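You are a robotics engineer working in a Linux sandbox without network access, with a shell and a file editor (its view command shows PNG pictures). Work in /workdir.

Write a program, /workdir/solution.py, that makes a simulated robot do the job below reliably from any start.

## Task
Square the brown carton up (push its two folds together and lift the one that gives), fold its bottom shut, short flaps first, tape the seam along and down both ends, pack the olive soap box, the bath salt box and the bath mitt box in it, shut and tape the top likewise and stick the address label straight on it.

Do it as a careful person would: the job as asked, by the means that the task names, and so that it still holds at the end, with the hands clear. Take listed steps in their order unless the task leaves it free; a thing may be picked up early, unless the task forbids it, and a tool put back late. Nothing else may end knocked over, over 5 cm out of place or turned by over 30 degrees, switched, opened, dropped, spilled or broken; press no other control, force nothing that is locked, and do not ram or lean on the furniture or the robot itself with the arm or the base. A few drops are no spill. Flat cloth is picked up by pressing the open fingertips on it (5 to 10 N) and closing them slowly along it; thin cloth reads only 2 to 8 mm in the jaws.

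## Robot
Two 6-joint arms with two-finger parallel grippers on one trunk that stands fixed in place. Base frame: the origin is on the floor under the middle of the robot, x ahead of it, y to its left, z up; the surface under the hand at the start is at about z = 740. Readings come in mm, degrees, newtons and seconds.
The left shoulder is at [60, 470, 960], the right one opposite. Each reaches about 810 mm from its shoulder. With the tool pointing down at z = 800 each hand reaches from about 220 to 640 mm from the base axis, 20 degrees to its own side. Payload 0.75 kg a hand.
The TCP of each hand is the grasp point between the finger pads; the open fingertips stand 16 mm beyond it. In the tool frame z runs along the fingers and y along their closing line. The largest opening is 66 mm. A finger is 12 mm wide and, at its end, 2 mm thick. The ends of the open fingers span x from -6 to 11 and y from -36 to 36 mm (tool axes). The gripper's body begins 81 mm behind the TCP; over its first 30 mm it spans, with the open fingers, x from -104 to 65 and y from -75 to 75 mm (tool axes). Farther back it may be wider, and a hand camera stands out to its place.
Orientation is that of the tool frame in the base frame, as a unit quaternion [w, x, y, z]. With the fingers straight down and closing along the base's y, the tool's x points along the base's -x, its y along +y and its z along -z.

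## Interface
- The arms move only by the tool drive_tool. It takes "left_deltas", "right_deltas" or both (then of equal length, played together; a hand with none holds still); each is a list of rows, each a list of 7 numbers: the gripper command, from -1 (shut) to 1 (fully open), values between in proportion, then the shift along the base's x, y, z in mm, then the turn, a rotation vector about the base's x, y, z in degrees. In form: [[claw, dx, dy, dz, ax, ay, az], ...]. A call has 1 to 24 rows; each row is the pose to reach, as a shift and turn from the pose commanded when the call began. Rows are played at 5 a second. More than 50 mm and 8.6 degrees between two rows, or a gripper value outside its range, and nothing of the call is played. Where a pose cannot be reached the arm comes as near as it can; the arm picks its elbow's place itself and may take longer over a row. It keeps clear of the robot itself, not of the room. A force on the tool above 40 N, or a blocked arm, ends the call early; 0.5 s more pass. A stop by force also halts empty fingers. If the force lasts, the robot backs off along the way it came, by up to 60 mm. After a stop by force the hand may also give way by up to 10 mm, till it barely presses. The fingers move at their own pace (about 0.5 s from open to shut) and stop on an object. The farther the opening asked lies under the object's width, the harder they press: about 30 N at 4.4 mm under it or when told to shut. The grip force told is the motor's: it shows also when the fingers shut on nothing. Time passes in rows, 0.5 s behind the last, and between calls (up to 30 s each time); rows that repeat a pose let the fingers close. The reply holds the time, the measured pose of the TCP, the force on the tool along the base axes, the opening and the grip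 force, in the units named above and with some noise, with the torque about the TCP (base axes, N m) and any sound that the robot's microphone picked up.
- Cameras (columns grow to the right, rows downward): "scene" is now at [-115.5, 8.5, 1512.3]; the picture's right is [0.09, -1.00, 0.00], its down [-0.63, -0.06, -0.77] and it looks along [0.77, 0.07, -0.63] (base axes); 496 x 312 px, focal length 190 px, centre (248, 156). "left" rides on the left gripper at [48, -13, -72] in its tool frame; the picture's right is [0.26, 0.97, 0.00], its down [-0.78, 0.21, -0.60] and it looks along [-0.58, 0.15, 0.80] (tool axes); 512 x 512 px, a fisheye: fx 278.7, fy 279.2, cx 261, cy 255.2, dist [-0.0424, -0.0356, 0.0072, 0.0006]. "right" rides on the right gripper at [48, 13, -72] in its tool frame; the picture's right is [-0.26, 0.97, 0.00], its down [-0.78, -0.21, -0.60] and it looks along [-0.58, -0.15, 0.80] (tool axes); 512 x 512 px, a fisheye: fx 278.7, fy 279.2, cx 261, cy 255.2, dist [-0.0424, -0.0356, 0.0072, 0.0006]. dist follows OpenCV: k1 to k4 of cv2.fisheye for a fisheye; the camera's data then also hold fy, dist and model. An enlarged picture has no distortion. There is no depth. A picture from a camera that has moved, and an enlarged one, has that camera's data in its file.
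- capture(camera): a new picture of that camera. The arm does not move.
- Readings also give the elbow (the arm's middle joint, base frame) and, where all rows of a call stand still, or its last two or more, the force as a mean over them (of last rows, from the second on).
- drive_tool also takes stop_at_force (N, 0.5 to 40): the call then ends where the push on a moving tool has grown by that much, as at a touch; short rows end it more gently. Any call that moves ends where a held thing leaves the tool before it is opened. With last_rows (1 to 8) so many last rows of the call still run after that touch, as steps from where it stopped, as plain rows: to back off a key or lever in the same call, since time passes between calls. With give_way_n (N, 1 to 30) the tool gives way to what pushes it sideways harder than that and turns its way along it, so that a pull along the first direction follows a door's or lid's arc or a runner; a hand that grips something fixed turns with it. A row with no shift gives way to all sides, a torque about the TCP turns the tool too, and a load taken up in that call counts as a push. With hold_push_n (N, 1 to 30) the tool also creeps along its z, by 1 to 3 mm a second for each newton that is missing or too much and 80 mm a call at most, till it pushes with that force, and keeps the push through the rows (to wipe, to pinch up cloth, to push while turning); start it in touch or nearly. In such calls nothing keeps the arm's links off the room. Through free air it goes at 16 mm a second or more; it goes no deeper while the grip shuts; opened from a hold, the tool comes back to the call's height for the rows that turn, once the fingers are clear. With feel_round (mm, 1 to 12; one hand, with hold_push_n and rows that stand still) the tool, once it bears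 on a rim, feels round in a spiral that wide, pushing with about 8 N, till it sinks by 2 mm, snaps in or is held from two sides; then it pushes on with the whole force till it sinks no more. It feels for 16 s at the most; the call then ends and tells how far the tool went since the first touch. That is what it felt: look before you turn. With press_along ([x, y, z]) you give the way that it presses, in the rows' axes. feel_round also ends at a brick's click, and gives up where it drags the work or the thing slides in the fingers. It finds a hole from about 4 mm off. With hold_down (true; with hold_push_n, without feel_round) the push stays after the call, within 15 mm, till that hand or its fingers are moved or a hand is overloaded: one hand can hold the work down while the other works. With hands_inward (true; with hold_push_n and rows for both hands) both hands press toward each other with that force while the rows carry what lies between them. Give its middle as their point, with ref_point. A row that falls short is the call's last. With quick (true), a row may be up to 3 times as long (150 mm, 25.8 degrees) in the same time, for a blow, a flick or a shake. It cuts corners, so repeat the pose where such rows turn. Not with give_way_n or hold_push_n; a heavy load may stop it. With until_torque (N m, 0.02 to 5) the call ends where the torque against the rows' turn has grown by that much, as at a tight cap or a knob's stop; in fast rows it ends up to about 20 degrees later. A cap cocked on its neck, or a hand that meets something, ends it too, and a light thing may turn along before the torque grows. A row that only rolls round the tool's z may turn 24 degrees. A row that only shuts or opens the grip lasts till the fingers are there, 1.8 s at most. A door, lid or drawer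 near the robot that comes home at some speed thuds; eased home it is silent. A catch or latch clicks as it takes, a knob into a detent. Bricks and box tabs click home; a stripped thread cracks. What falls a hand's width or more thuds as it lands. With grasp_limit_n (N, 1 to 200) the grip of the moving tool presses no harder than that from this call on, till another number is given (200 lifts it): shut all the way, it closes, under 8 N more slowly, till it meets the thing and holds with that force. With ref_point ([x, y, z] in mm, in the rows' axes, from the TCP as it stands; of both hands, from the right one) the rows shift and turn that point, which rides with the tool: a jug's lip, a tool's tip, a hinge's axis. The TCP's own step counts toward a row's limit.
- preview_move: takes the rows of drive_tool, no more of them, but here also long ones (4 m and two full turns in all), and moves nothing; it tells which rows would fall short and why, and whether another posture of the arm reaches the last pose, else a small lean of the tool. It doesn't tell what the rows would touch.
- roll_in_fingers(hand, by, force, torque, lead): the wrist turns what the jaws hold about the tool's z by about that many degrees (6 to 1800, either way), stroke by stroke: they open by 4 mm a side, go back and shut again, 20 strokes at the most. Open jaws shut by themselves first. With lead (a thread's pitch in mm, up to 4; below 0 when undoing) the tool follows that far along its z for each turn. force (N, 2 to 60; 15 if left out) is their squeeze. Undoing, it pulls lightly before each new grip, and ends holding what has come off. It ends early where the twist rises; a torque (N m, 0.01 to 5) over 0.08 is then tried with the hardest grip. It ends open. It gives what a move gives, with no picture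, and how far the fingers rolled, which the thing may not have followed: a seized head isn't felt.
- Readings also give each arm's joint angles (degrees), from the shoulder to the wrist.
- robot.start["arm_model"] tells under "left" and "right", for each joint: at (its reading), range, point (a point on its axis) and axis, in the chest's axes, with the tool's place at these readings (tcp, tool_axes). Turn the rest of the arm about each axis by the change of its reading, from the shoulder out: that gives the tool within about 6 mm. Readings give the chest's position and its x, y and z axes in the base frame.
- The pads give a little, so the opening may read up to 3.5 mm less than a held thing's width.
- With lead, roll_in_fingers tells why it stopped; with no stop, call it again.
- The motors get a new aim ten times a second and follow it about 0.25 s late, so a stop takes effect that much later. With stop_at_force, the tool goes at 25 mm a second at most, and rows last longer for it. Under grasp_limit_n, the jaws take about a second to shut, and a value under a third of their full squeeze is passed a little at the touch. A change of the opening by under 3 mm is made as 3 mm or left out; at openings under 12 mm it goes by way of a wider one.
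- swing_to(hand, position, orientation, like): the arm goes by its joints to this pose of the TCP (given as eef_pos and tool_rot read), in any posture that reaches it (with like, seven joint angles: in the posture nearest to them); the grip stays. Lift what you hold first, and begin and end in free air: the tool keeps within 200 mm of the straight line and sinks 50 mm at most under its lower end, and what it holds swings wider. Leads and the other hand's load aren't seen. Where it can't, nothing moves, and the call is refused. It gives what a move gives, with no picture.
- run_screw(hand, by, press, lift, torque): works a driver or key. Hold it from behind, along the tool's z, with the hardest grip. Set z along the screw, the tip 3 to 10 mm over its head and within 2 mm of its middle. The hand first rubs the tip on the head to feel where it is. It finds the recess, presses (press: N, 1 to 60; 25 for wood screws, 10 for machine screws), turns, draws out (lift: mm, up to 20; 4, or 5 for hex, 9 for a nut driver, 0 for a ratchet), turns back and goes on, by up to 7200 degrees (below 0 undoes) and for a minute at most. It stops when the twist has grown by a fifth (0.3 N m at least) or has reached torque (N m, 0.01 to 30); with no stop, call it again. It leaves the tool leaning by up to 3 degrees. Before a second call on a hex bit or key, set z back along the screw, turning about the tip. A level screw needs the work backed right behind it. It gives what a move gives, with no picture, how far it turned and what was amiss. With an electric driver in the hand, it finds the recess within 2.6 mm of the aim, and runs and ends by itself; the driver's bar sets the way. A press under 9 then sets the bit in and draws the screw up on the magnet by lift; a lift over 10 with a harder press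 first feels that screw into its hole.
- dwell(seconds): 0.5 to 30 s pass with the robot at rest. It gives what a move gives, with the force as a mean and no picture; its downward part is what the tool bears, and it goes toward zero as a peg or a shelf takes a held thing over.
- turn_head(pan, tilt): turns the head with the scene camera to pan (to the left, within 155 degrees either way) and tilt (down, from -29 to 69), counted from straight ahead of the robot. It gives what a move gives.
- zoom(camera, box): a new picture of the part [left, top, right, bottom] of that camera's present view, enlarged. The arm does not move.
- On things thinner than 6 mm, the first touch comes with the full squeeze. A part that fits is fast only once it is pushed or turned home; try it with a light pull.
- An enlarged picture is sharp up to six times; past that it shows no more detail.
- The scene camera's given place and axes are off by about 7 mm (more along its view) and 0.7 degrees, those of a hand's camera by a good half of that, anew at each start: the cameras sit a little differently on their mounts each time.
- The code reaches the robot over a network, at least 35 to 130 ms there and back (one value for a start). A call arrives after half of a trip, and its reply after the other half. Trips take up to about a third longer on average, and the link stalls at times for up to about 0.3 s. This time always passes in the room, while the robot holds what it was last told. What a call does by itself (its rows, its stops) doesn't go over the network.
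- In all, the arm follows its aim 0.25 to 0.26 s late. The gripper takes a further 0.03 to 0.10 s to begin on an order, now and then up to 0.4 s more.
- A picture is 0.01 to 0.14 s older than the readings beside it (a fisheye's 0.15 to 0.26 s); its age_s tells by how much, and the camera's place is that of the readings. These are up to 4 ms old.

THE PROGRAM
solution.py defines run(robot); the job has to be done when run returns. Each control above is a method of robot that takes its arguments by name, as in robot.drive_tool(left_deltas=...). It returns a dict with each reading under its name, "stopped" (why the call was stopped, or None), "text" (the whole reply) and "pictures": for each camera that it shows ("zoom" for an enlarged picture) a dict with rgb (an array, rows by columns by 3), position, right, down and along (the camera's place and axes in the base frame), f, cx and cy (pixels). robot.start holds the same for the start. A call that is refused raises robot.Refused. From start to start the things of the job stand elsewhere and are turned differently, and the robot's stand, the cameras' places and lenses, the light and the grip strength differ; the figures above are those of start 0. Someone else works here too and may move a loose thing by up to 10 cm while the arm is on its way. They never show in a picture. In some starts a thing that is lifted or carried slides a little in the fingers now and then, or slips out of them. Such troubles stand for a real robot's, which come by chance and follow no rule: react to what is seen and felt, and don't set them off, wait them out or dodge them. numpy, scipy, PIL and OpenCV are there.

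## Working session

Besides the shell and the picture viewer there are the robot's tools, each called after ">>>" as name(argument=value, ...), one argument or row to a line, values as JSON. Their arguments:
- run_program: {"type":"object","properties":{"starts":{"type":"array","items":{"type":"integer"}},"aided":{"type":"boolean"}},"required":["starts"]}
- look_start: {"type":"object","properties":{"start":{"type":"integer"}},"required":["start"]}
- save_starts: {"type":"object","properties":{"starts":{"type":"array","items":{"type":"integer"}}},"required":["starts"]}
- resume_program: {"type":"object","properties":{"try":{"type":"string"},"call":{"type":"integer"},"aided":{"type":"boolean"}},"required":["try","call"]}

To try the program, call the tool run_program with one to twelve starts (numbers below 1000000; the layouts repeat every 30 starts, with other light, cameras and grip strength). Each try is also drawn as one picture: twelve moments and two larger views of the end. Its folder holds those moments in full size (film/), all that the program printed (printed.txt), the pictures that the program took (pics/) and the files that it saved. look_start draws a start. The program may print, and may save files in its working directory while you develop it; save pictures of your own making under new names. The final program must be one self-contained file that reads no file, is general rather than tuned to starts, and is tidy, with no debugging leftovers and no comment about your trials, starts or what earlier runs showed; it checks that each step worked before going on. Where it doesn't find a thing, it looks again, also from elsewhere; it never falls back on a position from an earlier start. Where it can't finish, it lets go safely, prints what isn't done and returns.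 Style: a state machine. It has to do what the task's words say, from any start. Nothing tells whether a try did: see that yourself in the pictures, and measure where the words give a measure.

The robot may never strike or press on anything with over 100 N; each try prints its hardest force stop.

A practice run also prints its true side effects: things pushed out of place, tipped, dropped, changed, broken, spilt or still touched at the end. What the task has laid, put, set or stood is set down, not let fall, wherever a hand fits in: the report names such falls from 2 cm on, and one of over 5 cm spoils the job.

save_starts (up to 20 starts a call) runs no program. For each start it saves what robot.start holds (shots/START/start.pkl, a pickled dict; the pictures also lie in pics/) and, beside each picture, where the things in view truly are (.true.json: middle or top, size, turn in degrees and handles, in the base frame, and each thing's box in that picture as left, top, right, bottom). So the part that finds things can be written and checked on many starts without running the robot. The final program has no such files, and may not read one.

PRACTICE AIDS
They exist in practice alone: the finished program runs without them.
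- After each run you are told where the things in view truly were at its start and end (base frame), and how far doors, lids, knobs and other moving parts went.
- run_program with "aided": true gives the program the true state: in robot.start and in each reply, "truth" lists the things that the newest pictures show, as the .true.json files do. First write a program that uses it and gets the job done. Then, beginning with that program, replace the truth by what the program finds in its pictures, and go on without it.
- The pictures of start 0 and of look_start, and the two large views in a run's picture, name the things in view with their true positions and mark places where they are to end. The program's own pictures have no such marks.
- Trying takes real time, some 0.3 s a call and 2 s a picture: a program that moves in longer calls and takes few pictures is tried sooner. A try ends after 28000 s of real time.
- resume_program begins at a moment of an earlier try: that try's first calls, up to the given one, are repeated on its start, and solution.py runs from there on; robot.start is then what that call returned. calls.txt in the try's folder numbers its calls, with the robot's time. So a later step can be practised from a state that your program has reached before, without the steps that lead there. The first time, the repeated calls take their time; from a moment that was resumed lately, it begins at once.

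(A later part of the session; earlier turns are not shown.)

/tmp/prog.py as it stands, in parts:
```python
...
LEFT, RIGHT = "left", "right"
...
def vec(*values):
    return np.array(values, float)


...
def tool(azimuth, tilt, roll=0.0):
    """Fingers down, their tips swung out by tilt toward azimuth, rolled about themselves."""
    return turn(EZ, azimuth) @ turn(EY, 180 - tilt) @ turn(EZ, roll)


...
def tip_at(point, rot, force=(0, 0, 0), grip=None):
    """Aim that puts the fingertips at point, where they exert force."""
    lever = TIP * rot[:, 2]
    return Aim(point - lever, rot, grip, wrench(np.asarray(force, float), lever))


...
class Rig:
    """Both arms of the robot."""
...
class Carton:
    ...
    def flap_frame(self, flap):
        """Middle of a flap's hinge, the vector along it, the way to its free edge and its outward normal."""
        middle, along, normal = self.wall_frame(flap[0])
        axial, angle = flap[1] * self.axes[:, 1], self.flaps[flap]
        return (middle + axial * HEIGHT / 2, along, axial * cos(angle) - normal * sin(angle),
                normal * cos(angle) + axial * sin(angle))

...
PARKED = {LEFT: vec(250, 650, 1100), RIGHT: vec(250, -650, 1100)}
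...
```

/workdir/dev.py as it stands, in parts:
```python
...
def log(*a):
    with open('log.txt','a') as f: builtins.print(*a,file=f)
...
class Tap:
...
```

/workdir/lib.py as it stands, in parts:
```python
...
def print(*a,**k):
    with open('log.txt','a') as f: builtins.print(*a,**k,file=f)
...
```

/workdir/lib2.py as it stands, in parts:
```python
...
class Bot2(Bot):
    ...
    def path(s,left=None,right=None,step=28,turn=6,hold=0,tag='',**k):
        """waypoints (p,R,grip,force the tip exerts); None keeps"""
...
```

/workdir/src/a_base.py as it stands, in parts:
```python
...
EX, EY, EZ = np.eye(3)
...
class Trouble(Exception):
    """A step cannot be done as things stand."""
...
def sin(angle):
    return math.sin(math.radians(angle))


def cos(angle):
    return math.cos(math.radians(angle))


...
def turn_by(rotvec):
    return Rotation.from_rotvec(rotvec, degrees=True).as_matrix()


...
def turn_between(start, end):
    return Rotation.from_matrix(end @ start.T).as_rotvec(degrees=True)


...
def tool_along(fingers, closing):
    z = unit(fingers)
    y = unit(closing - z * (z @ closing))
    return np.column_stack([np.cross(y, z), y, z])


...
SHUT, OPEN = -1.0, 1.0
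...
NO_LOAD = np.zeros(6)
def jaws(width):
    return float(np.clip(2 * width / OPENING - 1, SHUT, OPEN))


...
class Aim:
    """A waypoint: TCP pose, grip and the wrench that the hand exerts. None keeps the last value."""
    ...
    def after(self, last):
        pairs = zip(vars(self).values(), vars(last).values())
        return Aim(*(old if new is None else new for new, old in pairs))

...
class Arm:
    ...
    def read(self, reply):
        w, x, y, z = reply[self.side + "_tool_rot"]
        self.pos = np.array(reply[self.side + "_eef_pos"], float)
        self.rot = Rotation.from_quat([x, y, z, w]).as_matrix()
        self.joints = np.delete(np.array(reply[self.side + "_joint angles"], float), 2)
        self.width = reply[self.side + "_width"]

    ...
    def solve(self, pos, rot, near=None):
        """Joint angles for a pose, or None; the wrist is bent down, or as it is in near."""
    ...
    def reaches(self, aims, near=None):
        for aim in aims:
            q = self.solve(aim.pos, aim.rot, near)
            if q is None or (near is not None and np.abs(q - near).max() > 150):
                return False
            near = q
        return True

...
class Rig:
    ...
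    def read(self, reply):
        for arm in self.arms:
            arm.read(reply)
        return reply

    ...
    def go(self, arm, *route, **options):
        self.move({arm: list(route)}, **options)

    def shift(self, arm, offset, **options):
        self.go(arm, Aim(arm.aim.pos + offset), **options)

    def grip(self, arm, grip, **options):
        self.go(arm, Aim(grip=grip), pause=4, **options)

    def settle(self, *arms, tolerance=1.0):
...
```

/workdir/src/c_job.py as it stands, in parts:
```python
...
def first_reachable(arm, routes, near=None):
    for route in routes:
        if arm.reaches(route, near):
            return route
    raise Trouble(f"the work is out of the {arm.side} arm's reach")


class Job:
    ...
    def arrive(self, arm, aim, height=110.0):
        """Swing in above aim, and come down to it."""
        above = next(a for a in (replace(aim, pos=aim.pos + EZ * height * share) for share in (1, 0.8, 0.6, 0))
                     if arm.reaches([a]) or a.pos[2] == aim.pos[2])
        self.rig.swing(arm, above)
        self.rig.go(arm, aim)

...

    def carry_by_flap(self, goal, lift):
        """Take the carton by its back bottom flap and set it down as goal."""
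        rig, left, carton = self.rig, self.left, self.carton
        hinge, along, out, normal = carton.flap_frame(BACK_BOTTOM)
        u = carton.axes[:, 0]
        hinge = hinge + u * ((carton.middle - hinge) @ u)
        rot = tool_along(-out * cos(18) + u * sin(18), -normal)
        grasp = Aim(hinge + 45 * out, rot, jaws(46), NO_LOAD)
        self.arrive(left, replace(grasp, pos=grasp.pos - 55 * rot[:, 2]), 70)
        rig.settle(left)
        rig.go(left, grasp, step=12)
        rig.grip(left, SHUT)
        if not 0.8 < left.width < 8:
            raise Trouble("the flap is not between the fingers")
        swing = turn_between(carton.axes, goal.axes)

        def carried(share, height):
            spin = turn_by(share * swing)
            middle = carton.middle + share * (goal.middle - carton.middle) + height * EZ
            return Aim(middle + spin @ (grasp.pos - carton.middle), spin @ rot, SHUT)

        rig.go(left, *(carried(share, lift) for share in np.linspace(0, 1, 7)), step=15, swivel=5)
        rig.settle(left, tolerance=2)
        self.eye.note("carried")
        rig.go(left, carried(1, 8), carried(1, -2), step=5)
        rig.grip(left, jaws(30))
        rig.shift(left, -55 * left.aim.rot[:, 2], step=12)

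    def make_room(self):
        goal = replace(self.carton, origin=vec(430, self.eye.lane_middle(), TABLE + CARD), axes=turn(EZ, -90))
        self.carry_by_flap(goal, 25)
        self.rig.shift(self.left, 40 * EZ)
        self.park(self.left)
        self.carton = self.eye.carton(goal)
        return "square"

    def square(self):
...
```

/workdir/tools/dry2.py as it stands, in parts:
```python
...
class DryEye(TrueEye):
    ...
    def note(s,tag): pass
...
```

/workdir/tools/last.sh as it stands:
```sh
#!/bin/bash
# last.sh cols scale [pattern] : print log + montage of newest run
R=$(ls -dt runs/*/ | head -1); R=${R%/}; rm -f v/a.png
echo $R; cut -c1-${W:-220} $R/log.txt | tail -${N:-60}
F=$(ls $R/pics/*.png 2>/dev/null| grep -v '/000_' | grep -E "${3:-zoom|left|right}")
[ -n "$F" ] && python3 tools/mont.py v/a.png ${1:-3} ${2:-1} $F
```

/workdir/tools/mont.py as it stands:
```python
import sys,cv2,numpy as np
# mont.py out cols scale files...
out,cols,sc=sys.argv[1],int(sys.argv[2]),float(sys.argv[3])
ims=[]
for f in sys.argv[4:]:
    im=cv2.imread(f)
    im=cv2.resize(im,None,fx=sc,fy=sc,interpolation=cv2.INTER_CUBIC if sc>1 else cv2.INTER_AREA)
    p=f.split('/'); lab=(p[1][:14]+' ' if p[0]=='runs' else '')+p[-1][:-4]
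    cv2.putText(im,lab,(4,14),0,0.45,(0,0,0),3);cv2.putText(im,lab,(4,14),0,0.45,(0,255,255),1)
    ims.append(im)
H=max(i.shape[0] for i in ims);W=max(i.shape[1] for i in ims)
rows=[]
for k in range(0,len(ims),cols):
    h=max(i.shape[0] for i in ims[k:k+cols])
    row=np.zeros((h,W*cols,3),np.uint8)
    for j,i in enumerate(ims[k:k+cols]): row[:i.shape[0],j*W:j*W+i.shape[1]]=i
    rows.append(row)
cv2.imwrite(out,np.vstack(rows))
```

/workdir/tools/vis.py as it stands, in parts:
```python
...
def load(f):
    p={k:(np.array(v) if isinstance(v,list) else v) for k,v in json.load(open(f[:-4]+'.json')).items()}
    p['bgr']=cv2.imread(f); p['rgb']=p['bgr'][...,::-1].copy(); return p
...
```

```bash
cd /workdir; python3 - <<'E'
import re
s=open('src/c_job.py').read()
old=s[s.index("    def carry_by_flap"):s.index("    def make_room")]
new='''    def carry_by_flap(self, goal, lift):
        """Take the carton by its back bottom flap and set it down as goal."""
        rig, left, carton = self.rig, self.left, self.carton
        hinge, along, out, normal = carton.flap_frame(BACK_BOTTOM)
        u = carton.axes[:, 0]
        hinge = hinge + u * ((carton.middle - hinge) @ u)
        swing = turn_between(carton.axes, goal.axes)

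        def route(splay, aside):
            rot = tool_along(-out * cos(splay) + u * sin(splay), normal)
            point = hinge + 45 * out - aside * u

            def carried(share, height):
                spin = turn_by(share * swing)
                middle = carton.middle + share * (goal.middle - carton.middle) + height * EZ
                return Aim(middle + spin @ (point - carton.middle), spin @ rot, SHUT)

            return [Aim(point - 55 * rot[:, 2], rot, jaws(46), NO_LOAD), Aim(point),
                    *(carried(share, lift) for share in np.linspace(0, 1, 7)), carried(1, 8), carried(1, -2)]

        before, grasp, *carried = first_reachable(left, (route(splay, aside) for aside in (0, 25, 50)
                                                         for splay in (15, 8, 25, 0, 35)))
        self.arrive(left, before, 70)
        rig.settle(left)
        rig.go(left, grasp, step=12)
        rig.grip(left, SHUT)
        if not 0.8 < left.width < 8:
            raise Trouble("the flap is not between the fingers")
        rig.go(left, *carried[:-2], step=15, swivel=5)
        rig.settle(left, tolerance=2)
        self.eye.note("carried")
        rig.go(left, *carried[-2:], step=5)
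        rig.grip(left, jaws(30))
        rig.shift(left, -55 * left.aim.rot[:, 2], step=12)

'''
s=s.replace(old,new)
open('src/c_job.py','w').write(s)
s=open('src/a_base.py').read()
s=s.replace('''        for aim in aims:
            q = self.solve(aim.pos, aim.rot, near)
            if q is None or (near is not None and np.abs(q - near).max() > 150):
                return False
            near = q
        return True''','''        last = self.aim
        for aim in aims:
            last = aim.after(last)
            q = self.solve(last.pos, last.rot, near)
            if q is None or q[2] < 24 or abs(q[4]) < 8 or (near is not None and np.abs(q - near).max() > 120):
                return False
            near = q
        return True''')
open('src/a_base.py','w').write(s)
E
python3 tools/dry2.py $(seq 0 29)
```

```text
0 == raise_flap @4 !! Trouble("the work is out of the right arm's reach") ['raise_flap:447', 'first_reachable:399']
1 == None @69
2 == None @69
3 == None @69
4 == None @69
5 == None @69
6 == None @69
7 == None @69
8 == None @69
9 == raise_flap @4 !! Trouble('the left arm cannot reach [ 334. -135.  770.]') ['raise_flap:455', 'arrive:423', 'swing:264']
10 == None @69
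11 == None @69
12 == None @69
13 == None @69
14 == None @69
15 == None @69
16 == raise_flap @4 !! Trouble('the left arm cannot reach [ 296. -103.  770.]') ['raise_flap:455', 'arrive:423', 'swing:264']
17 == None @69
18 == None @69
19 == None @69
20 == None @69
21 == raise_flap @4 !! Trouble('the left arm cannot reach [279. 272. 770.]') ['raise_flap:455', 'arrive:424', 'go:320', 'move:283', 'advance:216']
22 == None @69
23 == None @69
24 == make_room @35 !! Trouble("the work is out of the left arm's reach") ['make_room:558', 'carry_by_flap:541', 'first_reachable:399']
25 == None @69
26 == None @69
27 == raise_flap @4 !! Trouble('the right arm cannot reach [506.  77. 767.]') ['raise_flap:450', 'td:24', 'go:320', 'move:283', 'advance:216']
28 == None @69
29 == None @69
```

```bash
cd /workdir; cat > solution.py <<'E'
import sys; sys.path.insert(0,'/workdir')
from dev import *
def run(robot): go(robot,loud='all')
E
```

```text
(no output)
```

>>> run_program(
  starts=[3],
  aided=true,
)

```text
start 3: the program ran to its end; ended at 103 s after 68 calls; force stops 0; side effects: none; picture: runs/035_start3/film.png
truly, at the start (base frame, mm): olive soap box middle [395.0, 375.0, 776.0], turned -132.0 degrees; brown carton inside top [439.0, 23.0, 813.0], turned -89.0 degrees; bath salt box middle [426.0, 293.0, 781.0], turned -132.0 degrees; bath mitt box middle [507.0, 267.0, 779.0], turned -132.0 degrees; address label middle [475.0, -552.0, 815.0], turned -69.0 degrees; brown carton back bottom flap middle [400.0, -118.0, 751.0], turned to 0.0 degrees (shut 90.0, open 0.0); brown carton back wall middle [484.0, -116.0, 751.0], turned to 178.0 degrees (shut 90.0, open 0.0); brown carton front bottom flap middle [397.0, 22.0, 742.0], turned to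 0.0 degrees (shut 90.0, open 0.0); brown carton left bottom flap middle [400.0, 52.0, 748.0], turned to 0.0 degrees (shut 90.0, open 0.0); brown carton left wall middle [480.0, 54.0, 748.0], turned to 2.0 degrees (shut 90.0, open 0.0); brown carton back top flap middle [568.0, -114.0, 751.0], turned to 0.0 degrees (shut 90.0, open 0.0); red tape gun middle [432.0, -338.0, 769.0], turned -8.0 degrees; gift board middle [439.0, 308.0, 744.0], turned -132.0 degrees; brown carton front top flap middle [565.0, 26.0, 742.0], turned to 0.0 degrees (shut 90.0, open 0.0); brown carton left top flap middle [560.0, 56.0, 748.0], turned to 0.0 degrees (shut 90.0, open 0.0)
truly, at the end (base frame, mm): brown carton middle [429.0, -30.0, 742.0], turned -90.0 degrees; olive soap box middle [395.0, 375.0, 776.0], turned -132.0 degrees; brown carton inside top [387.0, -30.0, 813.0], turned -90.0 degrees; bath salt box middle [426.0, 293.0, 781.0], turned -132.0 degrees; bath mitt box middle [507.0, 267.0, 779.0], turned -132.0 degrees; address label middle [475.0, -552.0, 815.0], turned -69.0 degrees; brown carton left bottom flap middle [349.0, 9.0, 779.0], turned to 0.0 degrees (shut 90.0, open 0.0); brown carton front bottom flap middle [345.0, -30.0, 742.0], turned to 0.0 degrees (shut 90.0, open 0.0); brown carton left wall middle [429.0, 10.0, 779.0], turned to 29.0 degrees (shut 90.0, open 0.0); brown carton back bottom flap middle [355.0, -153.0, 836.0], turned to -39.9 degrees (shut 90.0, open 0.0); brown carton right bottom flap middle [350.0, -192.0, 776.0], turned to -0.1 degrees (shut 90.0, open 0.0); brown carton back wall middle [430.0, -152.0, 813.0], turned to 151.0 degrees (shut 90.0, open 0.0); brown carton left top flap middle [509.0, 11.0, 779.0], turned to 0.0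 degrees (shut 90.0, open 0.0); brown carton right wall middle [430.0, -192.0, 776.0], turned to 29.0 degrees (shut 90.0, open 0.0); brown carton back top flap middle [514.0, -151.0, 813.0], turned to 0.0 degrees (shut 90.0, open 0.0); brown carton right top flap middle [510.0, -191.0, 776.0], turned to -0.0 degrees (shut 90.0, open 0.0)
truly, parts that move: brown carton back bottom flap turns from 90 (shut) to 0 (open) degrees: 0 at the start, -81.3 to 0.6 on the way, -39.9 at the end; brown carton back wall turns from 90 (shut) to 0 (open) degrees: 178 at the start, 85.5 to 178 on the way, 151 at the end; brown carton front bottom flap turns from 90 (shut) to 0 (open) degrees: 0 at the start, -0.1 to 0 on the way, 0 at the end; brown carton left bottom flap turns from 90 (shut) to 0 (open) degrees: 0 at the start, 0 to 0 on the way, 0 at the end; brown carton left wall turns from 90 (shut) to 0 (open) degrees: 2 at the start, 2 to 94.5 on the way, 29 at the end; brown carton back top flap turns from 90 (shut) to 0 (open) degrees: 0 at the start, 0 to 0 on the way, 0 at the end; brown carton front top flap turns from 90 (shut) to 0 (open) degrees: 0 at the start, 0 to 0.4 on the way, 0.4 at the end; brown carton left top flap turns from 90 (shut) to 0 (open) degrees: 0 at the start, 0 to 0 on the way, 0 at the end
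```

```bash
cd /workdir; N=120 tools/last.sh 3 1 zoom
```

```text
runs/035_start3
== survey @0
[1] swing L p(251,650,1100) e[ 0.7 -0.1 -0.1] F(6,4,3) w65.9 
[2] swing R p(250,-650,1100) e[ 0.2  0.5 -0.2] F(4,-4,3) w65.9 
== raise_flap @4
[5] swing R p(483,-63,888) e[-1.6  1.7  1.1] F(-8,-6,1) w65.9 
[6] drive R p(484,-63,778) e[-1.2  1.3  1.5] F(-4,-4,4) w0.0 
[7] drive R p(484,-63,778) e[-0.3  1.8  1.8] F(-5,-4,4) w0.0 
[8] drive R p(485,-62,770) e[-0.1  2.2  4. ] F(-6,-4,6) w0.0 
[9] drive R p(485,-62,769) e[ 0.6  0.1 -0.6] F(4,5,22) w0.0 
[10] swing L p(336,-39,881) e[-1.6 -0.5  0.7] F(-4,11,2) w65.9 
[11] drive L p(337,-38,772) e[-0.6  0.   2.1] F(-4,11,4) w0.0 
[12] drive L p(337,-39,762) e[-0.7 -0.3  1.1] F(-3,11,5) w0.0 
[13] drive L p(337,-38,752) e[-0.6  0.3  1.3] F(-3,10,5) w0.0 
[14] drive L p(337,-40,752) e[-0.2 -1.   4. ] F(-4,12,9) w0.0 
[15] drive L p(341,-39,759) e[-0.3 -0.8  0.5] F(3,-12,-7) w0.0 
[16] drive L p(342,-38,761) e[-0.   0.2  2.1] F(-3,12,4) w0.0 
[17] drive L p(342,-37,758) e[-0.   1.4 -0.2] F(-3,8,4) w0.0 
[18] drive L p(342,-37,759) e[0.2 1.1 0.1] F(0,1,-2) w0.0 
[19] drive L p(341,-40,757) e[-0.8 -1.1 -1.6] F(3,-13,-6) w0.0 
[20] drive L p(355,-41,755) e[-4.3 -2.5  1. ] F(-12,17,10) w0.0 
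[21] drive L p(404,-36,812) e[-19.7   0.8  -8.7] F(-12,13,3) w0.0 
[22] drive L p(416,-37,812) e[-8.6 -0.4 -9.7] F(-14,14,4) w0.0 
[23] drive L p(371,-39,787) e[-0.  -1.3 -0.1] F(0,-3,2) w0.0 
[24] drive L p(335,-40,783) e[-1.1 -1.3 -3.3] F(4,-12,-6) w0.0 
[25] drive R p(487,-62,772) e[2.6 0.8 2.9] F(0,0,-4) w0.0 
[26] drive R p(484,-63,860) e[-0.7 -0.5  0.1] F(1,0,-6) w0.0 
  look[27] mid(483,-49,746) u-89 uz=0 vz=0 th=2 B(0,0,-40,0) T(0,0,0,0) err 3 n10
== open_carton @27
[28] swing L p(329,-46,878) e[-0.7 -0.6 -0.1] F(1,-1,-4) w0.0 
[29] drive L p(330,-45,769) e[0.4 0.  1.1] F(-4,11,5) w0.0 
[30] drive L p(367,-43,765) e[2.3 1.3 1.2] F(-3,12,4) w0.0 
[31] drive L p(368,-43,755) e[3.4 1.1 1.4] F(-3,12,6) w0.0 
[32] drive L p(368,-44,755) e[3.7 0.6 4.1] F(-4,10,7) w0.0 
[33] drive L p(369,-44,755) e[ 0.7 -0.2 -0.3] F(7,-12,22) w0.0 
[34] swing R p(454,-236,878) e[ 0.6 -0.4 -0.9] F(9,5,-3) w0.0 
[35] drive R p(455,-236,769) e[ 1.1 -0.3 -0. ] F(2,-1,3) w0.0 
[36] drive R p(454,-237,764) e[ 0.6 -0.6  0.4] F(2,1,4) w0.0 
[37] drive R p(454,-237,755) e[-0.1 -1.1  1.9] F(-1,-1,7) w0.0 
[38] drive R p(454,-237,755) e[-0.  -1.1  4.3] F(-10,-5,13) w0.0 
[39] drive R p(454,-234,759) e[-0.1  0.3 -0.5] F(0,0,-6) w0.0 
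[40] drive R p(455,-222,761) e[1.6 0.6 1.4] F(-1,-10,-2) w0.0 
[41] drive R p(449,-158,876) e[  4.8 -76.2 -15.7] F(6,-2,2) w0.0 
[42] drive R p(442,-79,895) e[-2.   2.7  3.4] F(-5,-6,7) w0.0 
  pushed[43] mid(480,30,813) u-88 uz=0 vz=0 th=94 B(0,0,-40,0) T(0,0,0,0) err 4 n11
[44] drive R p(453,-230,830) e[-0.6 -0.4 -0.7] F(8,4,-4) w0.0 
[45] drive L p(371,-43,760) e[2.6 0.6 4.8] F(2,-5,-4) w0.0 
[46] drive L p(328,-46,782) e[-1.1 -1.4  0.6] F(3,-14,-8) w0.0 
[47] drive R p(453,-230,900) e[-0.5 -0.3 -0.5] F(1,1,-5) w0.0 
[48] swing R p(250,-650,1100) e[ 0.1  0.3 -0.5] F(5,-5,3) w0.0 
  look[49] mid(482,-36,779) u-88 uz=0 vz=-0 th=30 B(0,0,-40,0) T(0,0,0,0) err 3 n11
== make_room @49
[50] swing L p(359,-28,947) e[ 1.  -0.6  0.6] F(4,-12,-2) w0.0 
[51] drive L p(359,-25,879) e[1.  2.  2.8] F(0,-2,3) w46.3 
[52] drive L p(358,-26,872) e[-0.4  1.  -4.3] F(-3,10,3) w46.3 
[53] drive L p(358,-27,873) e[-0.3  0.4 -3.3] F(-1,2,-3) w46.3 
[54] drive L p(358,-27,873) e[-0.6  0.2 -3.1] F(-1,-1,-5) w46.3 
[55] drive L p(359,-29,878) e[ 0.9 -1.9  1.9] F(3,-8,-4) w46.3 
[56] drive L p(400,-40,845) e[0.7 0.1 2.9] F(-4,9,3) w46.3 
[57] drive L p(401,-42,846) e[ 0.9 -2.   3.8] F(-3,8,2) w2.4 
[58] drive L p(347,-91,870) e[-0.7  0.4  2.9] F(-3,11,1) w2.4 
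[59] drive L p(347,-93,868) e[-0.2 -1.2  0.7] F(-3,13,2) w2.4 
  carried[60] mid(429,-98,791) u-89 uz=-0 vz=-0 th=42 B(0,0,-40,0) T(0,0,0,0) err 3 n11
[61] drive L p(347,-94,842) e[-0.1 -2.2  1.9] F(0,-3,4) w2.4 
[62] drive L p(347,-94,842) e[-0.2 -2.2  1.7] F(0,-1,-1) w30.4 
[63] drive L p(308,-79,874) e[ 1.  -1.7 -0.1] F(2,-9,-5) w30.4 
[64] drive L p(307,-78,914) e[ 0.5 -0.8 -0.5] F(1,0,-6) w30.4 
[65] swing L p(250,649,1096) e[-0.3 -1.3 -3.5] F(2,1,-3) w30.4 
  look[66] mid(429,-91,779) u-90 uz=-0 vz=-0 th=30 B(0,0,-40,0) T(0,0,0,0) err 0 n1
== square @66
[67] swing L p(274,15,878) e[-1.1 -0.1  0.3] F(-2,8,2) w30.4 
[68] drive L p(275,13,838) e[-0.7 -1.8 70. ] F(0,-2,4) w0.0 left hand out of reach, approached as far as the arm can: row 2 (row 2: the arm would meet the robot's body; short by 13.0 mm and 0.0 degrees)
!! Trouble('a move was stopped (out of reach)') ['square:565', 'shear:481', 'arrive:424', 'go:320', 'move:284', 'play:311', 'check:317']
```

```bash
cd /workdir
cat > solution.py <<'E'
import sys; sys.path.insert(0,'/workdir')
from dev import *
def run(robot):
    tap=Tap(robot); rig=Rig(tap); tap.rig=rig; L=rig.left; out=[]
    rig.swing(rig.right,Aim(PARKED[RIGHT],tool(0,0)))
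    for az,tilt,roll in ((0,46,90),(0,46,0),(0,25,90),(0,0,0),(0,0,90),(-30,46,90),(-60,46,90),(0,60,90),(-45,75,0),(-45,75,90),(-90,60,0)):
        rot=tool(az,tilt,roll)
        rig.swing(L,tip_at(vec(420,0,1000),rot))
        for y,z in ((0,745),(0,780),(0,830),(-120,745),(200,745)):
            pts=[vec(420,y,z)]+[vec(x,y,z) for x in np.arange(400,170,-10)]
            rows=[[-1,*(p-16*rot[:,2]-L.sent[0]).tolist(),0,0,0] for p in pts]
            t=robot.preview_move(left_deltas=rows)['text']; out.append((az,tilt,roll,y,z,t))
    pickle.dump(out,open('probe.pkl','wb'))
    for o in out[:3]: log(o)
E
```

```text
(no output)
```

>>> resume_program(
  try="035_start3",
  call=2,
)

```text
start 3: the program crashed; ended at 13 s after 19 calls; force stops 0; side effects: none; picture: runs/036_start3/film.png
truly, at the start (base frame, mm): olive soap box middle [395.0, 375.0, 776.0], turned -132.0 degrees; brown carton inside top [439.0, 23.0, 813.0], turned -89.0 degrees; bath salt box middle [426.0, 293.0, 781.0], turned -132.0 degrees; bath mitt box middle [507.0, 267.0, 779.0], turned -132.0 degrees; address label middle [475.0, -552.0, 815.0], turned -69.0 degrees; brown carton back bottom flap middle [400.0, -118.0, 751.0], turned to 0.0 degrees (shut 90.0, open 0.0); brown carton back wall middle [484.0, -116.0, 751.0], turned to 178.0 degrees (shut 90.0, open 0.0); brown carton front bottom flap middle [397.0, 22.0, 742.0], turned to 0.0 degrees (shut 90.0, open 0.0); brown carton left bottom flap middle [400.0, 52.0, 748.0], turned to 0.0 degrees (shut 90.0, open 0.0); brown carton left wall middle [480.0, 54.0, 748.0], turned to 2.0 degrees (shut 90.0, open 0.0); brown carton back top flap middle [568.0, -114.0, 751.0], turned to 0.0 degrees (shut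 90.0, open 0.0); red tape gun middle [432.0, -338.0, 769.0], turned -8.0 degrees; gift board middle [439.0, 308.0, 744.0], turned -132.0 degrees; brown carton front top flap middle [565.0, 26.0, 742.0], turned to 0.0 degrees (shut 90.0, open 0.0); brown carton left top flap middle [560.0, 56.0, 748.0], turned to 0.0 degrees (shut 90.0, open 0.0)
truly, at the end (base frame, mm): olive soap box middle [395.0, 375.0, 776.0], turned -132.0 degrees; brown carton inside top [439.0, 23.0, 813.0], turned -89.0 degrees; bath salt box middle [426.0, 293.0, 781.0], turned -132.0 degrees; bath mitt box middle [507.0, 267.0, 779.0], turned -132.0 degrees; address label middle [475.0, -552.0, 815.0], turned -69.0 degrees; brown carton left bottom flap middle [400.0, 52.0, 748.0], turned to 0.0 degrees (shut 90.0, open 0.0); brown carton front bottom flap middle [397.0, 22.0, 742.0], turned to 0.0 degrees (shut 90.0, open 0.0); brown carton left wall middle [480.0, 54.0, 748.0], turned to 2.0 degrees (shut 90.0, open 0.0); brown carton back bottom flap middle [400.0, -118.0, 751.0], turned to 0.0 degrees (shut 90.0, open 0.0); brown carton back wall middle [484.0, -116.0, 751.0], turned to 178.0 degrees (shut 90.0, open 0.0); brown carton right bottom flap middle [405.0, -148.0, 744.0], turned to -0.0 degrees (shut 90.0, open 0.0); brown carton left top flap middle [560.0, 56.0, 748.0], turned to 0.0 degrees (shut 90.0, open 0.0); brown carton right wall middle [485.0, -146.0, 744.0], turned to 2.0 degrees (shut 90.0, open 0.0); brown carton back top flap middle [568.0, -114.0, 751.0], turned to 0.0 degrees (shut 90.0, open 0.0); gift board middle [439.0, 308.0, 744.0], turned -132.0 degrees; red tape gun middle [432.0, -338.0, 769.0], turned -8.0 degrees
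truly, parts that move: brown carton back bottom flap turns from 90 (shut) to 0 (open) degrees: 0 at the start, 0 to 0 on the way, 0 at the end; brown carton back wall turns from 90 (shut) to 0 (open) degrees: 178 at the start, 178 to 178 on the way, 178 at the end; brown carton front bottom flap turns from 90 (shut) to 0 (open) degrees: 0 at the start, 0 to 0 on the way, 0 at the end; brown carton left bottom flap turns from 90 (shut) to 0 (open) degrees: 0 at the start, 0 to 0 on the way, 0 at the end; brown carton left wall turns from 90 (shut) to 0 (open) degrees: 2 at the start, 2 to 2 on the way, 2 at the end; brown carton back top flap turns from 90 (shut) to 0 (open) degrees: 0 at the start, 0 to 0 on the way, 0 at the end; brown carton front top flap turns from 90 (shut) to 0 (open) degrees: 0 at the start, 0 to 0 on the way, 0 at the end; brown carton left top flap turns from 90 (shut) to 0 (open) degrees: 0 at the start, 0 to 0 on the way, 0 at the end
Traceback (most recent call last):
  File "solution.py", line 8, in run
    rig.swing(L,tip_at(vec(420,0,1000),rot))
    ~~~~~~~~~^^^^^^^^^^^^^^^^^^^^^^^^^^^^^^^
  File "/tmp/prog.py", line 264, in swing
    raise Trouble(f"the {arm.side} arm cannot reach {np.round(aim.pos)}")
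prog.Trouble: the left arm cannot reach [ 420.    0. 1016.]
```

```bash
cd /workdir; W=700 tools/last.sh 3 1 zoom
```

```text
runs/036_start3cut: runs/036_start3/log.txt: No such file or directory
```

```bash
cd /workdir; sed -i 's/        rig.swing(L,tip_at(vec(420,0,1000),rot))/        try: rig.swing(L,tip_at(vec(380,100,930),rot))\n        except Exception as e: log(az,tilt,roll,e); continue/' solution.py
```

```text
(no output)
```

>>> resume_program(
  try="035_start3",
  call=2,
)

```text
start 3: the program ran to its end; ended at 35 s after 61 calls; force stops 0; side effects: none; picture: runs/037_start3/film.png
truly, at the start (base frame, mm): olive soap box middle [395.0, 375.0, 776.0], turned -132.0 degrees; brown carton inside top [439.0, 23.0, 813.0], turned -89.0 degrees; bath salt box middle [426.0, 293.0, 781.0], turned -132.0 degrees; bath mitt box middle [507.0, 267.0, 779.0], turned -132.0 degrees; address label middle [475.0, -552.0, 815.0], turned -69.0 degrees; brown carton back bottom flap middle [400.0, -118.0, 751.0], turned to 0.0 degrees (shut 90.0, open 0.0); brown carton back wall middle [484.0, -116.0, 751.0], turned to 178.0 degrees (shut 90.0, open 0.0); brown carton front bottom flap middle [397.0, 22.0, 742.0], turned to 0.0 degrees (shut 90.0, open 0.0); brown carton left bottom flap middle [400.0, 52.0, 748.0], turned to 0.0 degrees (shut 90.0, open 0.0); brown carton left wall middle [480.0, 54.0, 748.0], turned to 2.0 degrees (shut 90.0, open 0.0); brown carton back top flap middle [568.0, -114.0, 751.0], turned to 0.0 degrees (shut 90.0, open 0.0); red tape gun middle [432.0, -338.0, 769.0], turned -8.0 degrees; gift board middle [439.0, 308.0, 744.0], turned -132.0 degrees; brown carton front top flap middle [565.0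, 26.0, 742.0], turned to 0.0 degrees (shut 90.0, open 0.0); brown carton left top flap middle [560.0, 56.0, 748.0], turned to 0.0 degrees (shut 90.0, open 0.0)
truly, at the end (base frame, mm): olive soap box middle [395.0, 375.0, 776.0], turned -132.0 degrees; brown carton inside top [439.0, 23.0, 813.0], turned -89.0 degrees; bath salt box middle [426.0, 293.0, 781.0], turned -132.0 degrees; bath mitt box middle [507.0, 267.0, 779.0], turned -132.0 degrees; address label middle [475.0, -552.0, 815.0], turned -69.0 degrees; brown carton left bottom flap middle [400.0, 52.0, 748.0], turned to 0.0 degrees (shut 90.0, open 0.0); brown carton front bottom flap middle [397.0, 22.0, 742.0], turned to 0.0 degrees (shut 90.0, open 0.0); brown carton left wall middle [480.0, 54.0, 748.0], turned to 2.0 degrees (shut 90.0, open 0.0); brown carton left top flap middle [560.0, 56.0, 748.0], turned to 0.0 degrees (shut 90.0, open 0.0); gift board middle [439.0, 308.0, 744.0], turned -132.0 degrees; brown carton back bottom flap middle [400.0, -118.0, 751.0], turned to 0.0 degrees (shut 90.0, open 0.0); brown carton back wall middle [484.0, -116.0, 751.0], turned to 178.0 degrees (shut 90.0, open 0.0); brown carton right bottom flap middle [405.0, -148.0, 744.0], turned to -0.0 degrees (shut 90.0, open 0.0); brown carton right wall middle [485.0, -146.0, 744.0], turned to 2.0 degrees (shut 90.0, open 0.0); brown carton back top flap middle [568.0, -114.0, 751.0], turned to 0.0 degrees (shut 90.0, open 0.0); label feeder middle [511.0, -538.0, 777.0], turned -69.0 degrees
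truly, parts that move: brown carton back bottom flap turns from 90 (shut) to 0 (open) degrees: 0 at the start, 0 to 0 on the way, 0 at the end; brown carton back wall turns from 90 (shut) to 0 (open) degrees: 178 at the start, 178 to 178 on the way, 178 at the end; brown carton front bottom flap turns from 90 (shut) to 0 (open) degrees: 0 at the start, 0 to 0 on the way, 0 at the end; brown carton left bottom flap turns from 90 (shut) to 0 (open) degrees: 0 at the start, 0 to 0 on the way, 0 at the end; brown carton left wall turns from 90 (shut) to 0 (open) degrees: 2 at the start, 2 to 2 on the way, 2 at the end; brown carton back top flap turns from 90 (shut) to 0 (open) degrees: 0 at the start, 0 to 0 on the way, 0 at the end; brown carton front top flap turns from 90 (shut) to 0 (open) degrees: 0 at the start, 0 to 0 on the way, 0 at the end; brown carton left top flap turns from 90 (shut) to 0 (open) degrees: 0 at the start, 0 to 0 on the way, 0 at the end
```

```bash
cd /workdir; W=900 tools/last.sh 3 1 zoom
```

```text
runs/037_start3
-45 75 0 the left arm cannot reach [369. 111. 934.]
(0, 46, 90, 0, 745, "left hand would fall short: row 10, 11, 12, 13, 14, 15, 16, 17, 18, 19, 20, 21, 22, 23, 24 (row 10: the arm would meet the robot's body; short by 8.0 mm and 0.0 degrees; no clear posture reaches the last pose from here)")
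(0, 46, 90, 0, 780, "left hand would fall short: row 12, 13, 14, 15, 16, 17, 18, 19, 20, 21, 22, 23, 24 (row 12: the arm would meet the robot's body; short by 13.0 mm and 0.0 degrees; no clear posture reaches the last pose from here)")
(0, 46, 90, 0, 830, "left hand would fall short: row 16, 17, 18, 19, 20, 21, 22, 23, 24 (row 16: the arm would meet the robot's body; short by 10.0 mm and 0.0 degrees; no clear posture reaches the last pose from here)")
```

```bash
cd /workdir; python3 - <<'E'
import pickle,re,numpy as np
o=pickle.load(open('runs/037_start3/probe.pkl','rb'))
xs=[420]+list(np.arange(400,170,-10))
last=None
for az,tilt,roll,y,z,t in o:
    m=re.search(r'\(row (\d+): ([^;]*); short by ([\d.]+)',t)
    if (az,tilt,roll)!=last: print('\n',(az,tilt,roll),end=' '); last=(az,tilt,roll)
    print(f'y{y} z{z}:',(f"{xs[int(m[1])-1]+float(m[3]):.0f}"+('' if 'body' in m[2] else '*'+m[2][:20])) if m else '-',end=' | ')
E
```

```text
 (0, 46, 90) y0 z745: 328 | y0 z780: 313 | y0 z830: 270 | y-120 z745: 466*joint 2 at its end ( | y200 z745: 327 | 
 (0, 46, 0) y0 z745: 328 | y0 z780: 295 | y0 z830: 201 | y-120 z745: 466*joint 2 at its end ( | y200 z745: 327 | 
 (0, 25, 90) y0 z745: 295 | y0 z780: 288 | y0 z830: 232 | y-120 z745: 483*joint 2 at its end ( | y200 z745: 295 | 
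 (0, 0, 0) y0 z745: 238 | y0 z780: 200 | y0 z830: 188 | y-120 z745: 544*joint 2 at its end ( | y200 z745: 238 | 
 (0, 0, 90) y0 z745: 254 | y0 z780: 236 | y0 z830: 215 | y-120 z745: 544*joint 2 at its end ( | y200 z745: 254 | 
 (-30, 46, 90) y0 z745: 331 | y0 z780: 304 | y0 z830: 285 | y-120 z745: 332 | y200 z745: 331 | 
 (-60, 46, 90) y0 z745: 578*joint 6 at its end ( | y0 z780: 541*joint 6 at its end ( | y0 z830: 421*joint 6 at its end ( | y-120 z745: 332 | y200 z745: 606*joint 6 at its end ( | 
 (0, 60, 90) y0 z745: 389 | y0 z780: 355 | y0 z830: 314 | y-120 z745: 473*joint 2 at its end ( | y200 z745: 384 | 
 (-45, 75, 90) y0 z745: 360 | y0 z780: 356 | y0 z830: 331 | y-120 z745: 364 | y200 z745: 589*joint 4 at its end ( | 
 (-90, 60, 0) y0 z745: 254 | y0 z780: 255 | y0 z830: 235 | y-120 z745: 254 | y200 z745: 312*joint 6 at its end ( | 
```

```bash
cd /workdir; cat > /tmp/fitb.py <<'E'
import sys; sys.path.insert(0,'/workdir')
import os; os.chdir('/tmp/dry')
from dev import *
o=pickle.load(open('/workdir/runs/037_start3/probe.pkl','rb'))
xs=[420]+list(np.arange(400,170,-10)); D=[]
for az,tilt,roll,y,z,t in o:
    m=re.search(r'\(row (\d+): ([^;]*); short by ([\d.]+)',t)
    if m and 'body' in m[2] and y==0 or (az==-60 and y==-120): D.append((az,tilt,roll,vec(xs[int(m[1])-1]+float(m[3]),y,z)))
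def gap(p,tip,rot):
    X0,Z0,R1,R2,dr,yr,R3=p
    def dist(P): return np.hypot(np.maximum(P[:,0]-X0,0),np.maximum(P[:,2]-Z0,0))
    ax=tip-np.outer(np.linspace(130,216,8),rot[:,2]); rail=tip-dr*rot[:,2]+np.outer([-yr,0,yr],rot[:,1]); cam=tip+np.array([rot@vec(48,0,-100),rot@vec(-75,0,-110)])
    return min(dist(ax).min()-R1,dist(rail).min()-R2,dist(cam).min()-R3)
best=None
for k in range(40):
    rng=np.random.default_rng(k); p0=vec(160,835,50,40,115,50,30)+rng.normal(0,10,7)
    r=least_squares(lambda p:np.r_[[gap(p,t,tool(a,b,c)) for a,b,c,t in D],(p-vec(160,835,50,40,115,50,30))*0.02],p0,loss='soft_l1',f_scale=3)
    if best is None or r.cost<best.cost: best=r
print(best.x)
for (a,b,c,t),f in zip(D,best.fun): print((a,b,c),t,round(f,1),end=' ; ')
E
python3 /tmp/fitb.py; python3 tools/mont.py v/a.png 1 2 shots/3/pics/000_scene.png 2>/dev/null || ls shots/3 shots/3/pics
```

```text
[227.5 890.    0.    0.   60.   50.    0. ]
(0, 46, 90) [328.   0. 745.] -0.0 ; (0, 46, 90) [313.   0. 780.] -0.0 ; (0, 46, 90) [270.   0. 830.] -0.0 ; (0, 46, 0) [328.   0. 745.] -0.0 ; (0, 46, 0) [295.   0. 780.] -0.0 ; (0, 46, 0) [201.   0. 830.] -0.0 ; (0, 25, 90) [295.   0. 745.] -0.0 ; (0, 25, 90) [288.   0. 780.] -0.0 ; (0, 25, 90) [232.   0. 830.] -0.0 ; (0, 0, 0) [238.   0. 745.] -0.0 ; (0, 0, 0) [200.   0. 780.] -0.0 ; (0, 0, 0) [188.   0. 830.] 0.0 ; (0, 0, 90) [254.   0. 745.] -0.0 ; (0, 0, 90) [236.   0. 780.] -0.0 ; (0, 0, 90) [215.   0. 830.] 0.0 ; (-30, 46, 90) [331.   0. 745.] -0.0 ; (-30, 46, 90) [304.   0. 780.] -0.0 ; (-30, 46, 90) [285.   0. 830.] -0.0 ; (-60, 46, 90) [ 332. -120.  745.] 0.0 ; (0, 60, 90) [389.   0. 745.] -0.0 ; (0, 60, 90) [355.   0. 780.] -0.0 ; (0, 60, 90) [314.   0. 830.] -0.0 ; (-45, 75, 90) [360.   0. 745.] -0.0 ; (-45, 75, 90) [356.   0. 780.] -0.0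 ; (-45, 75, 90) [331.   0. 830.] -0.0 ; (-90, 60, 0) [254.   0. 745.] -0.0 ; (-90, 60, 0) [255.   0. 780.] -0.0 ; (-90, 60, 0) [235.   0. 830.] -0.0 ; 
```

View /workdir/runs/035_start3/film.png

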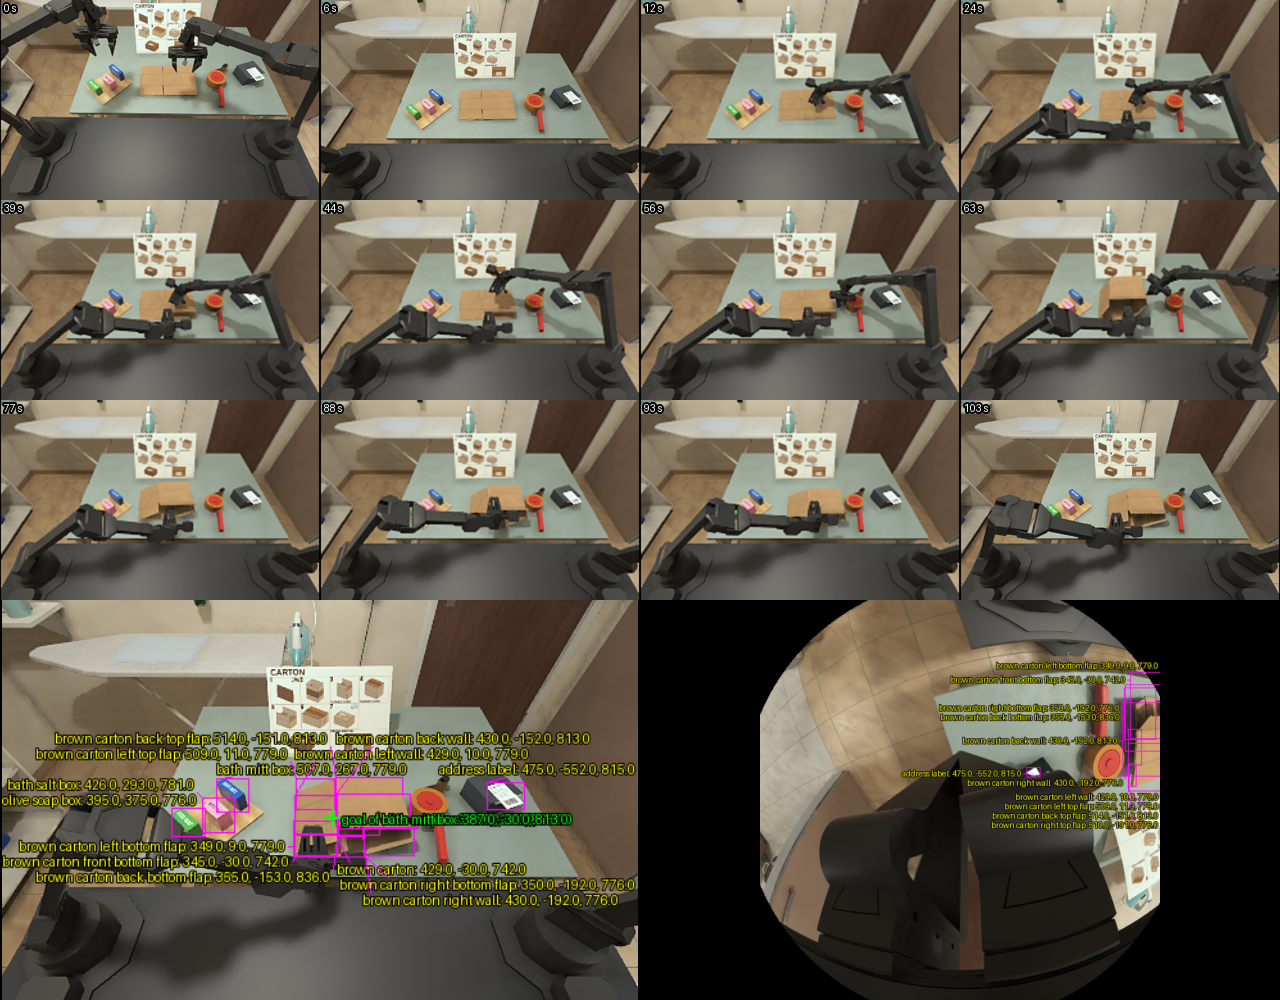

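```bash
cd /workdir; ls runs/010* runs/015*; for r in 010 011 012 013 014 015; do echo "--- $r"; cut -c1-200 runs/$r*/log.txt 2>/dev/null | tail -12; done
```

```text
runs/010_start6:
calls.txt
film
film.png
log.txt
pics
printed.txt
solution.py
state.pkl

runs/015_start6:
calls.txt
film
film.png
log.txt
pics
printed.txt
solution.py
state.pkl
--- 010
[41] t=34.5 up R p(379,-166,788) e(26,-66,-38) F(-2,-1,0) w0 right hand out of reach, approached as far as the arm can: row 1 (row 1: joint 6 at its end (1 is at the shoulder); short by 7.0 mm and 0.0
   T[41] C(406,75,752) yaw=-95 tilt=6 in(365,86,823) BW=178 BBF=0 BTF=0 LW=2 FBF=0 LBF=0 FTF=0 LTF=0 RW=2 RTF=-0
   ! margin right -4.3
[42] t=35.3 up R p(378,-166,787) e(-2,-9,-12) F(0,-2,-6) w0 
   T[42] C(406,75,751) yaw=-95 tilt=6 in(364,86,823) BW=178 BBF=0 BTF=0 LW=2 FBF=0 LBF=0 FTF=0 LTF=0 RW=2 RTF=-0
   ! margin right -0.2
[43] t=36.1 up R p(378,-166,788) e(-3,-18,-24) F(-1,-2,-5) w0 right hand out of reach, approached as far as the arm can: row 1 (row 1: joint 6 at its end (1 is at the shoulder); short by 17.0 mm and 1
   T[43] C(406,75,752) yaw=-95 tilt=6 in(364,86,823) BW=178 BBF=0 BTF=0 LW=2 FBF=0 LBF=0 FTF=0 LTF=0 RW=2 RTF=-0
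[44] t=36.9 up R p(379,-165,790) e(-2,-26,-33) F(1,-2,-6) w0 right hand out of reach, approached as far as the arm can: row 1 (row 1: joint 6 at its end (1 is at the shoulder); short by 9.0 mm and 1.0
   T[44] C(406,76,752) yaw=-95 tilt=6 in(365,87,824) BW=178 BBF=0 BTF=0 LW=2 FBF=0 LBF=0 FTF=0 LTF=0 RW=2 RTF=-0
[45] t=37.6 up R p(380,-164,794) e(-3,-34,-42) F(0,-4,-6) w0 right hand out of reach, approached as far as the arm can: row 1 (row 1: joint 6 at its end (1 is at the shoulder); short by 10.0 mm and 1.
   T[45] C(407,77,753) yaw=-95 tilt=7 in(366,89,825) BW=178 BBF=0 BTF=0 LW=2 FBF=0 LBF=0 FTF=0 LTF=0 RW=2 RTF=-0
--- 011
[60] t=60.9 in L p(380,163,761) e(-3,2,-7) F(-5,3,2) w0 R p(352,-179,762) e(17,-4,17) F(-10,-16,30) w0 
     h 8.100000000000023 8.699999999999932 2.0
[61] t=61.9 in L p(380,155,763) e(-2,2,-4) F(-5,5,5) w0 R p(354,-171,762) e(18,-4,17) F(-9,-16,29) w0 
     h 10.600000000000023 8.699999999999932 2.0
[62] t=62.9 in L p(380,147,763) e(-1,2,-5) F(-5,4,3) w0 R p(356,-164,762) e(18,-5,17) F(-8,-15,27) w0 
     h 10.200000000000045 8.699999999999932 2.0
[63] t=63.9 in L p(379,141,762) e(-1,4,-6) F(-7,8,5) w0 R p(356,-158,762) e(18,-6,16) F(-10,-19,28) w0 
     h 9.100000000000023 8.399999999999977 2.0
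[64] t=64.9 in L p(382,142,762) e(2,13,-6) F(2,-1,0) w0 R p(358,-155,764) e(19,-11,19) F(2,1,1) w0 stopped in row 2 (right hand): the force on the tool passed its limit at 40 N (the readings are from 
     h 9.200000000000045 10.799999999999955 2.0
   T[64] C(382,35,745) yaw=-96 tilt=2 LW=2
[66] t=66.0  L p(384,182,761) e(0,-1,-7) F(6,-5,-7) w0 R p(344,-182,763) e(10,15,17) F(7,11,13) w0 
--- 012
--- 013
[27]  L p(244,21,805) e(0.2,0.4,1.3) F(2,-1,4) w0 
[28] settle L p(243,21,804) e(-0.1,0.4,-0.2) F(0,-2,4) w0 
[29]  L p(238,-9,829) e(-2.2,1.0,-3.7) F(-4,11,1) w0 
[30] settle L p(239,-12,834) e(-1.1,-2.1,0.4) F(-1,3,-4) w0 
[31] settle L p(241,-12,834) e(0.4,-1.6,0.8) F(2,-7,-2) w0 
[32] settle L p(241,-12,833) e(0.8,-1.5,0.0) F(4,-13,-2) w0 
[33] settle L p(241,-10,832) e(0.7,0.1,-1.5) F(4,-14,-3) w0 
[34]  L p(214,23,828) e(0.9,0.3,2.0) F(4,-12,-2) w0 
[35] settle L p(214,24,828) e(0.6,1.4,1.9) F(-2,5,0) w0 
[36] settle L p(214,23,827) e(0.8,0.2,1.5) F(-3,9,1) w0 
[37] settle L p(212,22,826) e(-0.9,-0.5,-0.1) F(-4,10,1) w0 
[38] settle L p(212,22,826) e(-0.8,-0.5,-0.1) F(2,-5,-3) w0 
--- 014
--- 015
2.0
    left [-3.93, -1.12, 1.39, -0.74, -0.17, -1.01] [-4.6 -1.5  6.4 -1.8  1.3 -0. ]
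    right [-3.2, -0.55, 1.78, -1.31, -0.2, -0.62] [-3.6  0.9  9.4 -1.6  0.4  0. ]
[31]  R p(340,-176,755) e(10.4,-23.5,-9.8) F(-1,-17,-6) w0 
   T[31] C(382,64,742) yaw=-96 tilt=0 LW=2
2.0
[32]  R p(340,-176,757) e(11.1,-23.9,-11.8) F(4,-13,-9) w0 
   T[32] C(383,64,743) yaw=-96 tilt=0 LW=2
2.0
[33]  R p(340,-176,764) e(10.6,-24.1,-10.8) F(3,-12,-9) w0 
   T[33] C(383,64,745) yaw=-96 tilt=1 LW=2
2.0
```

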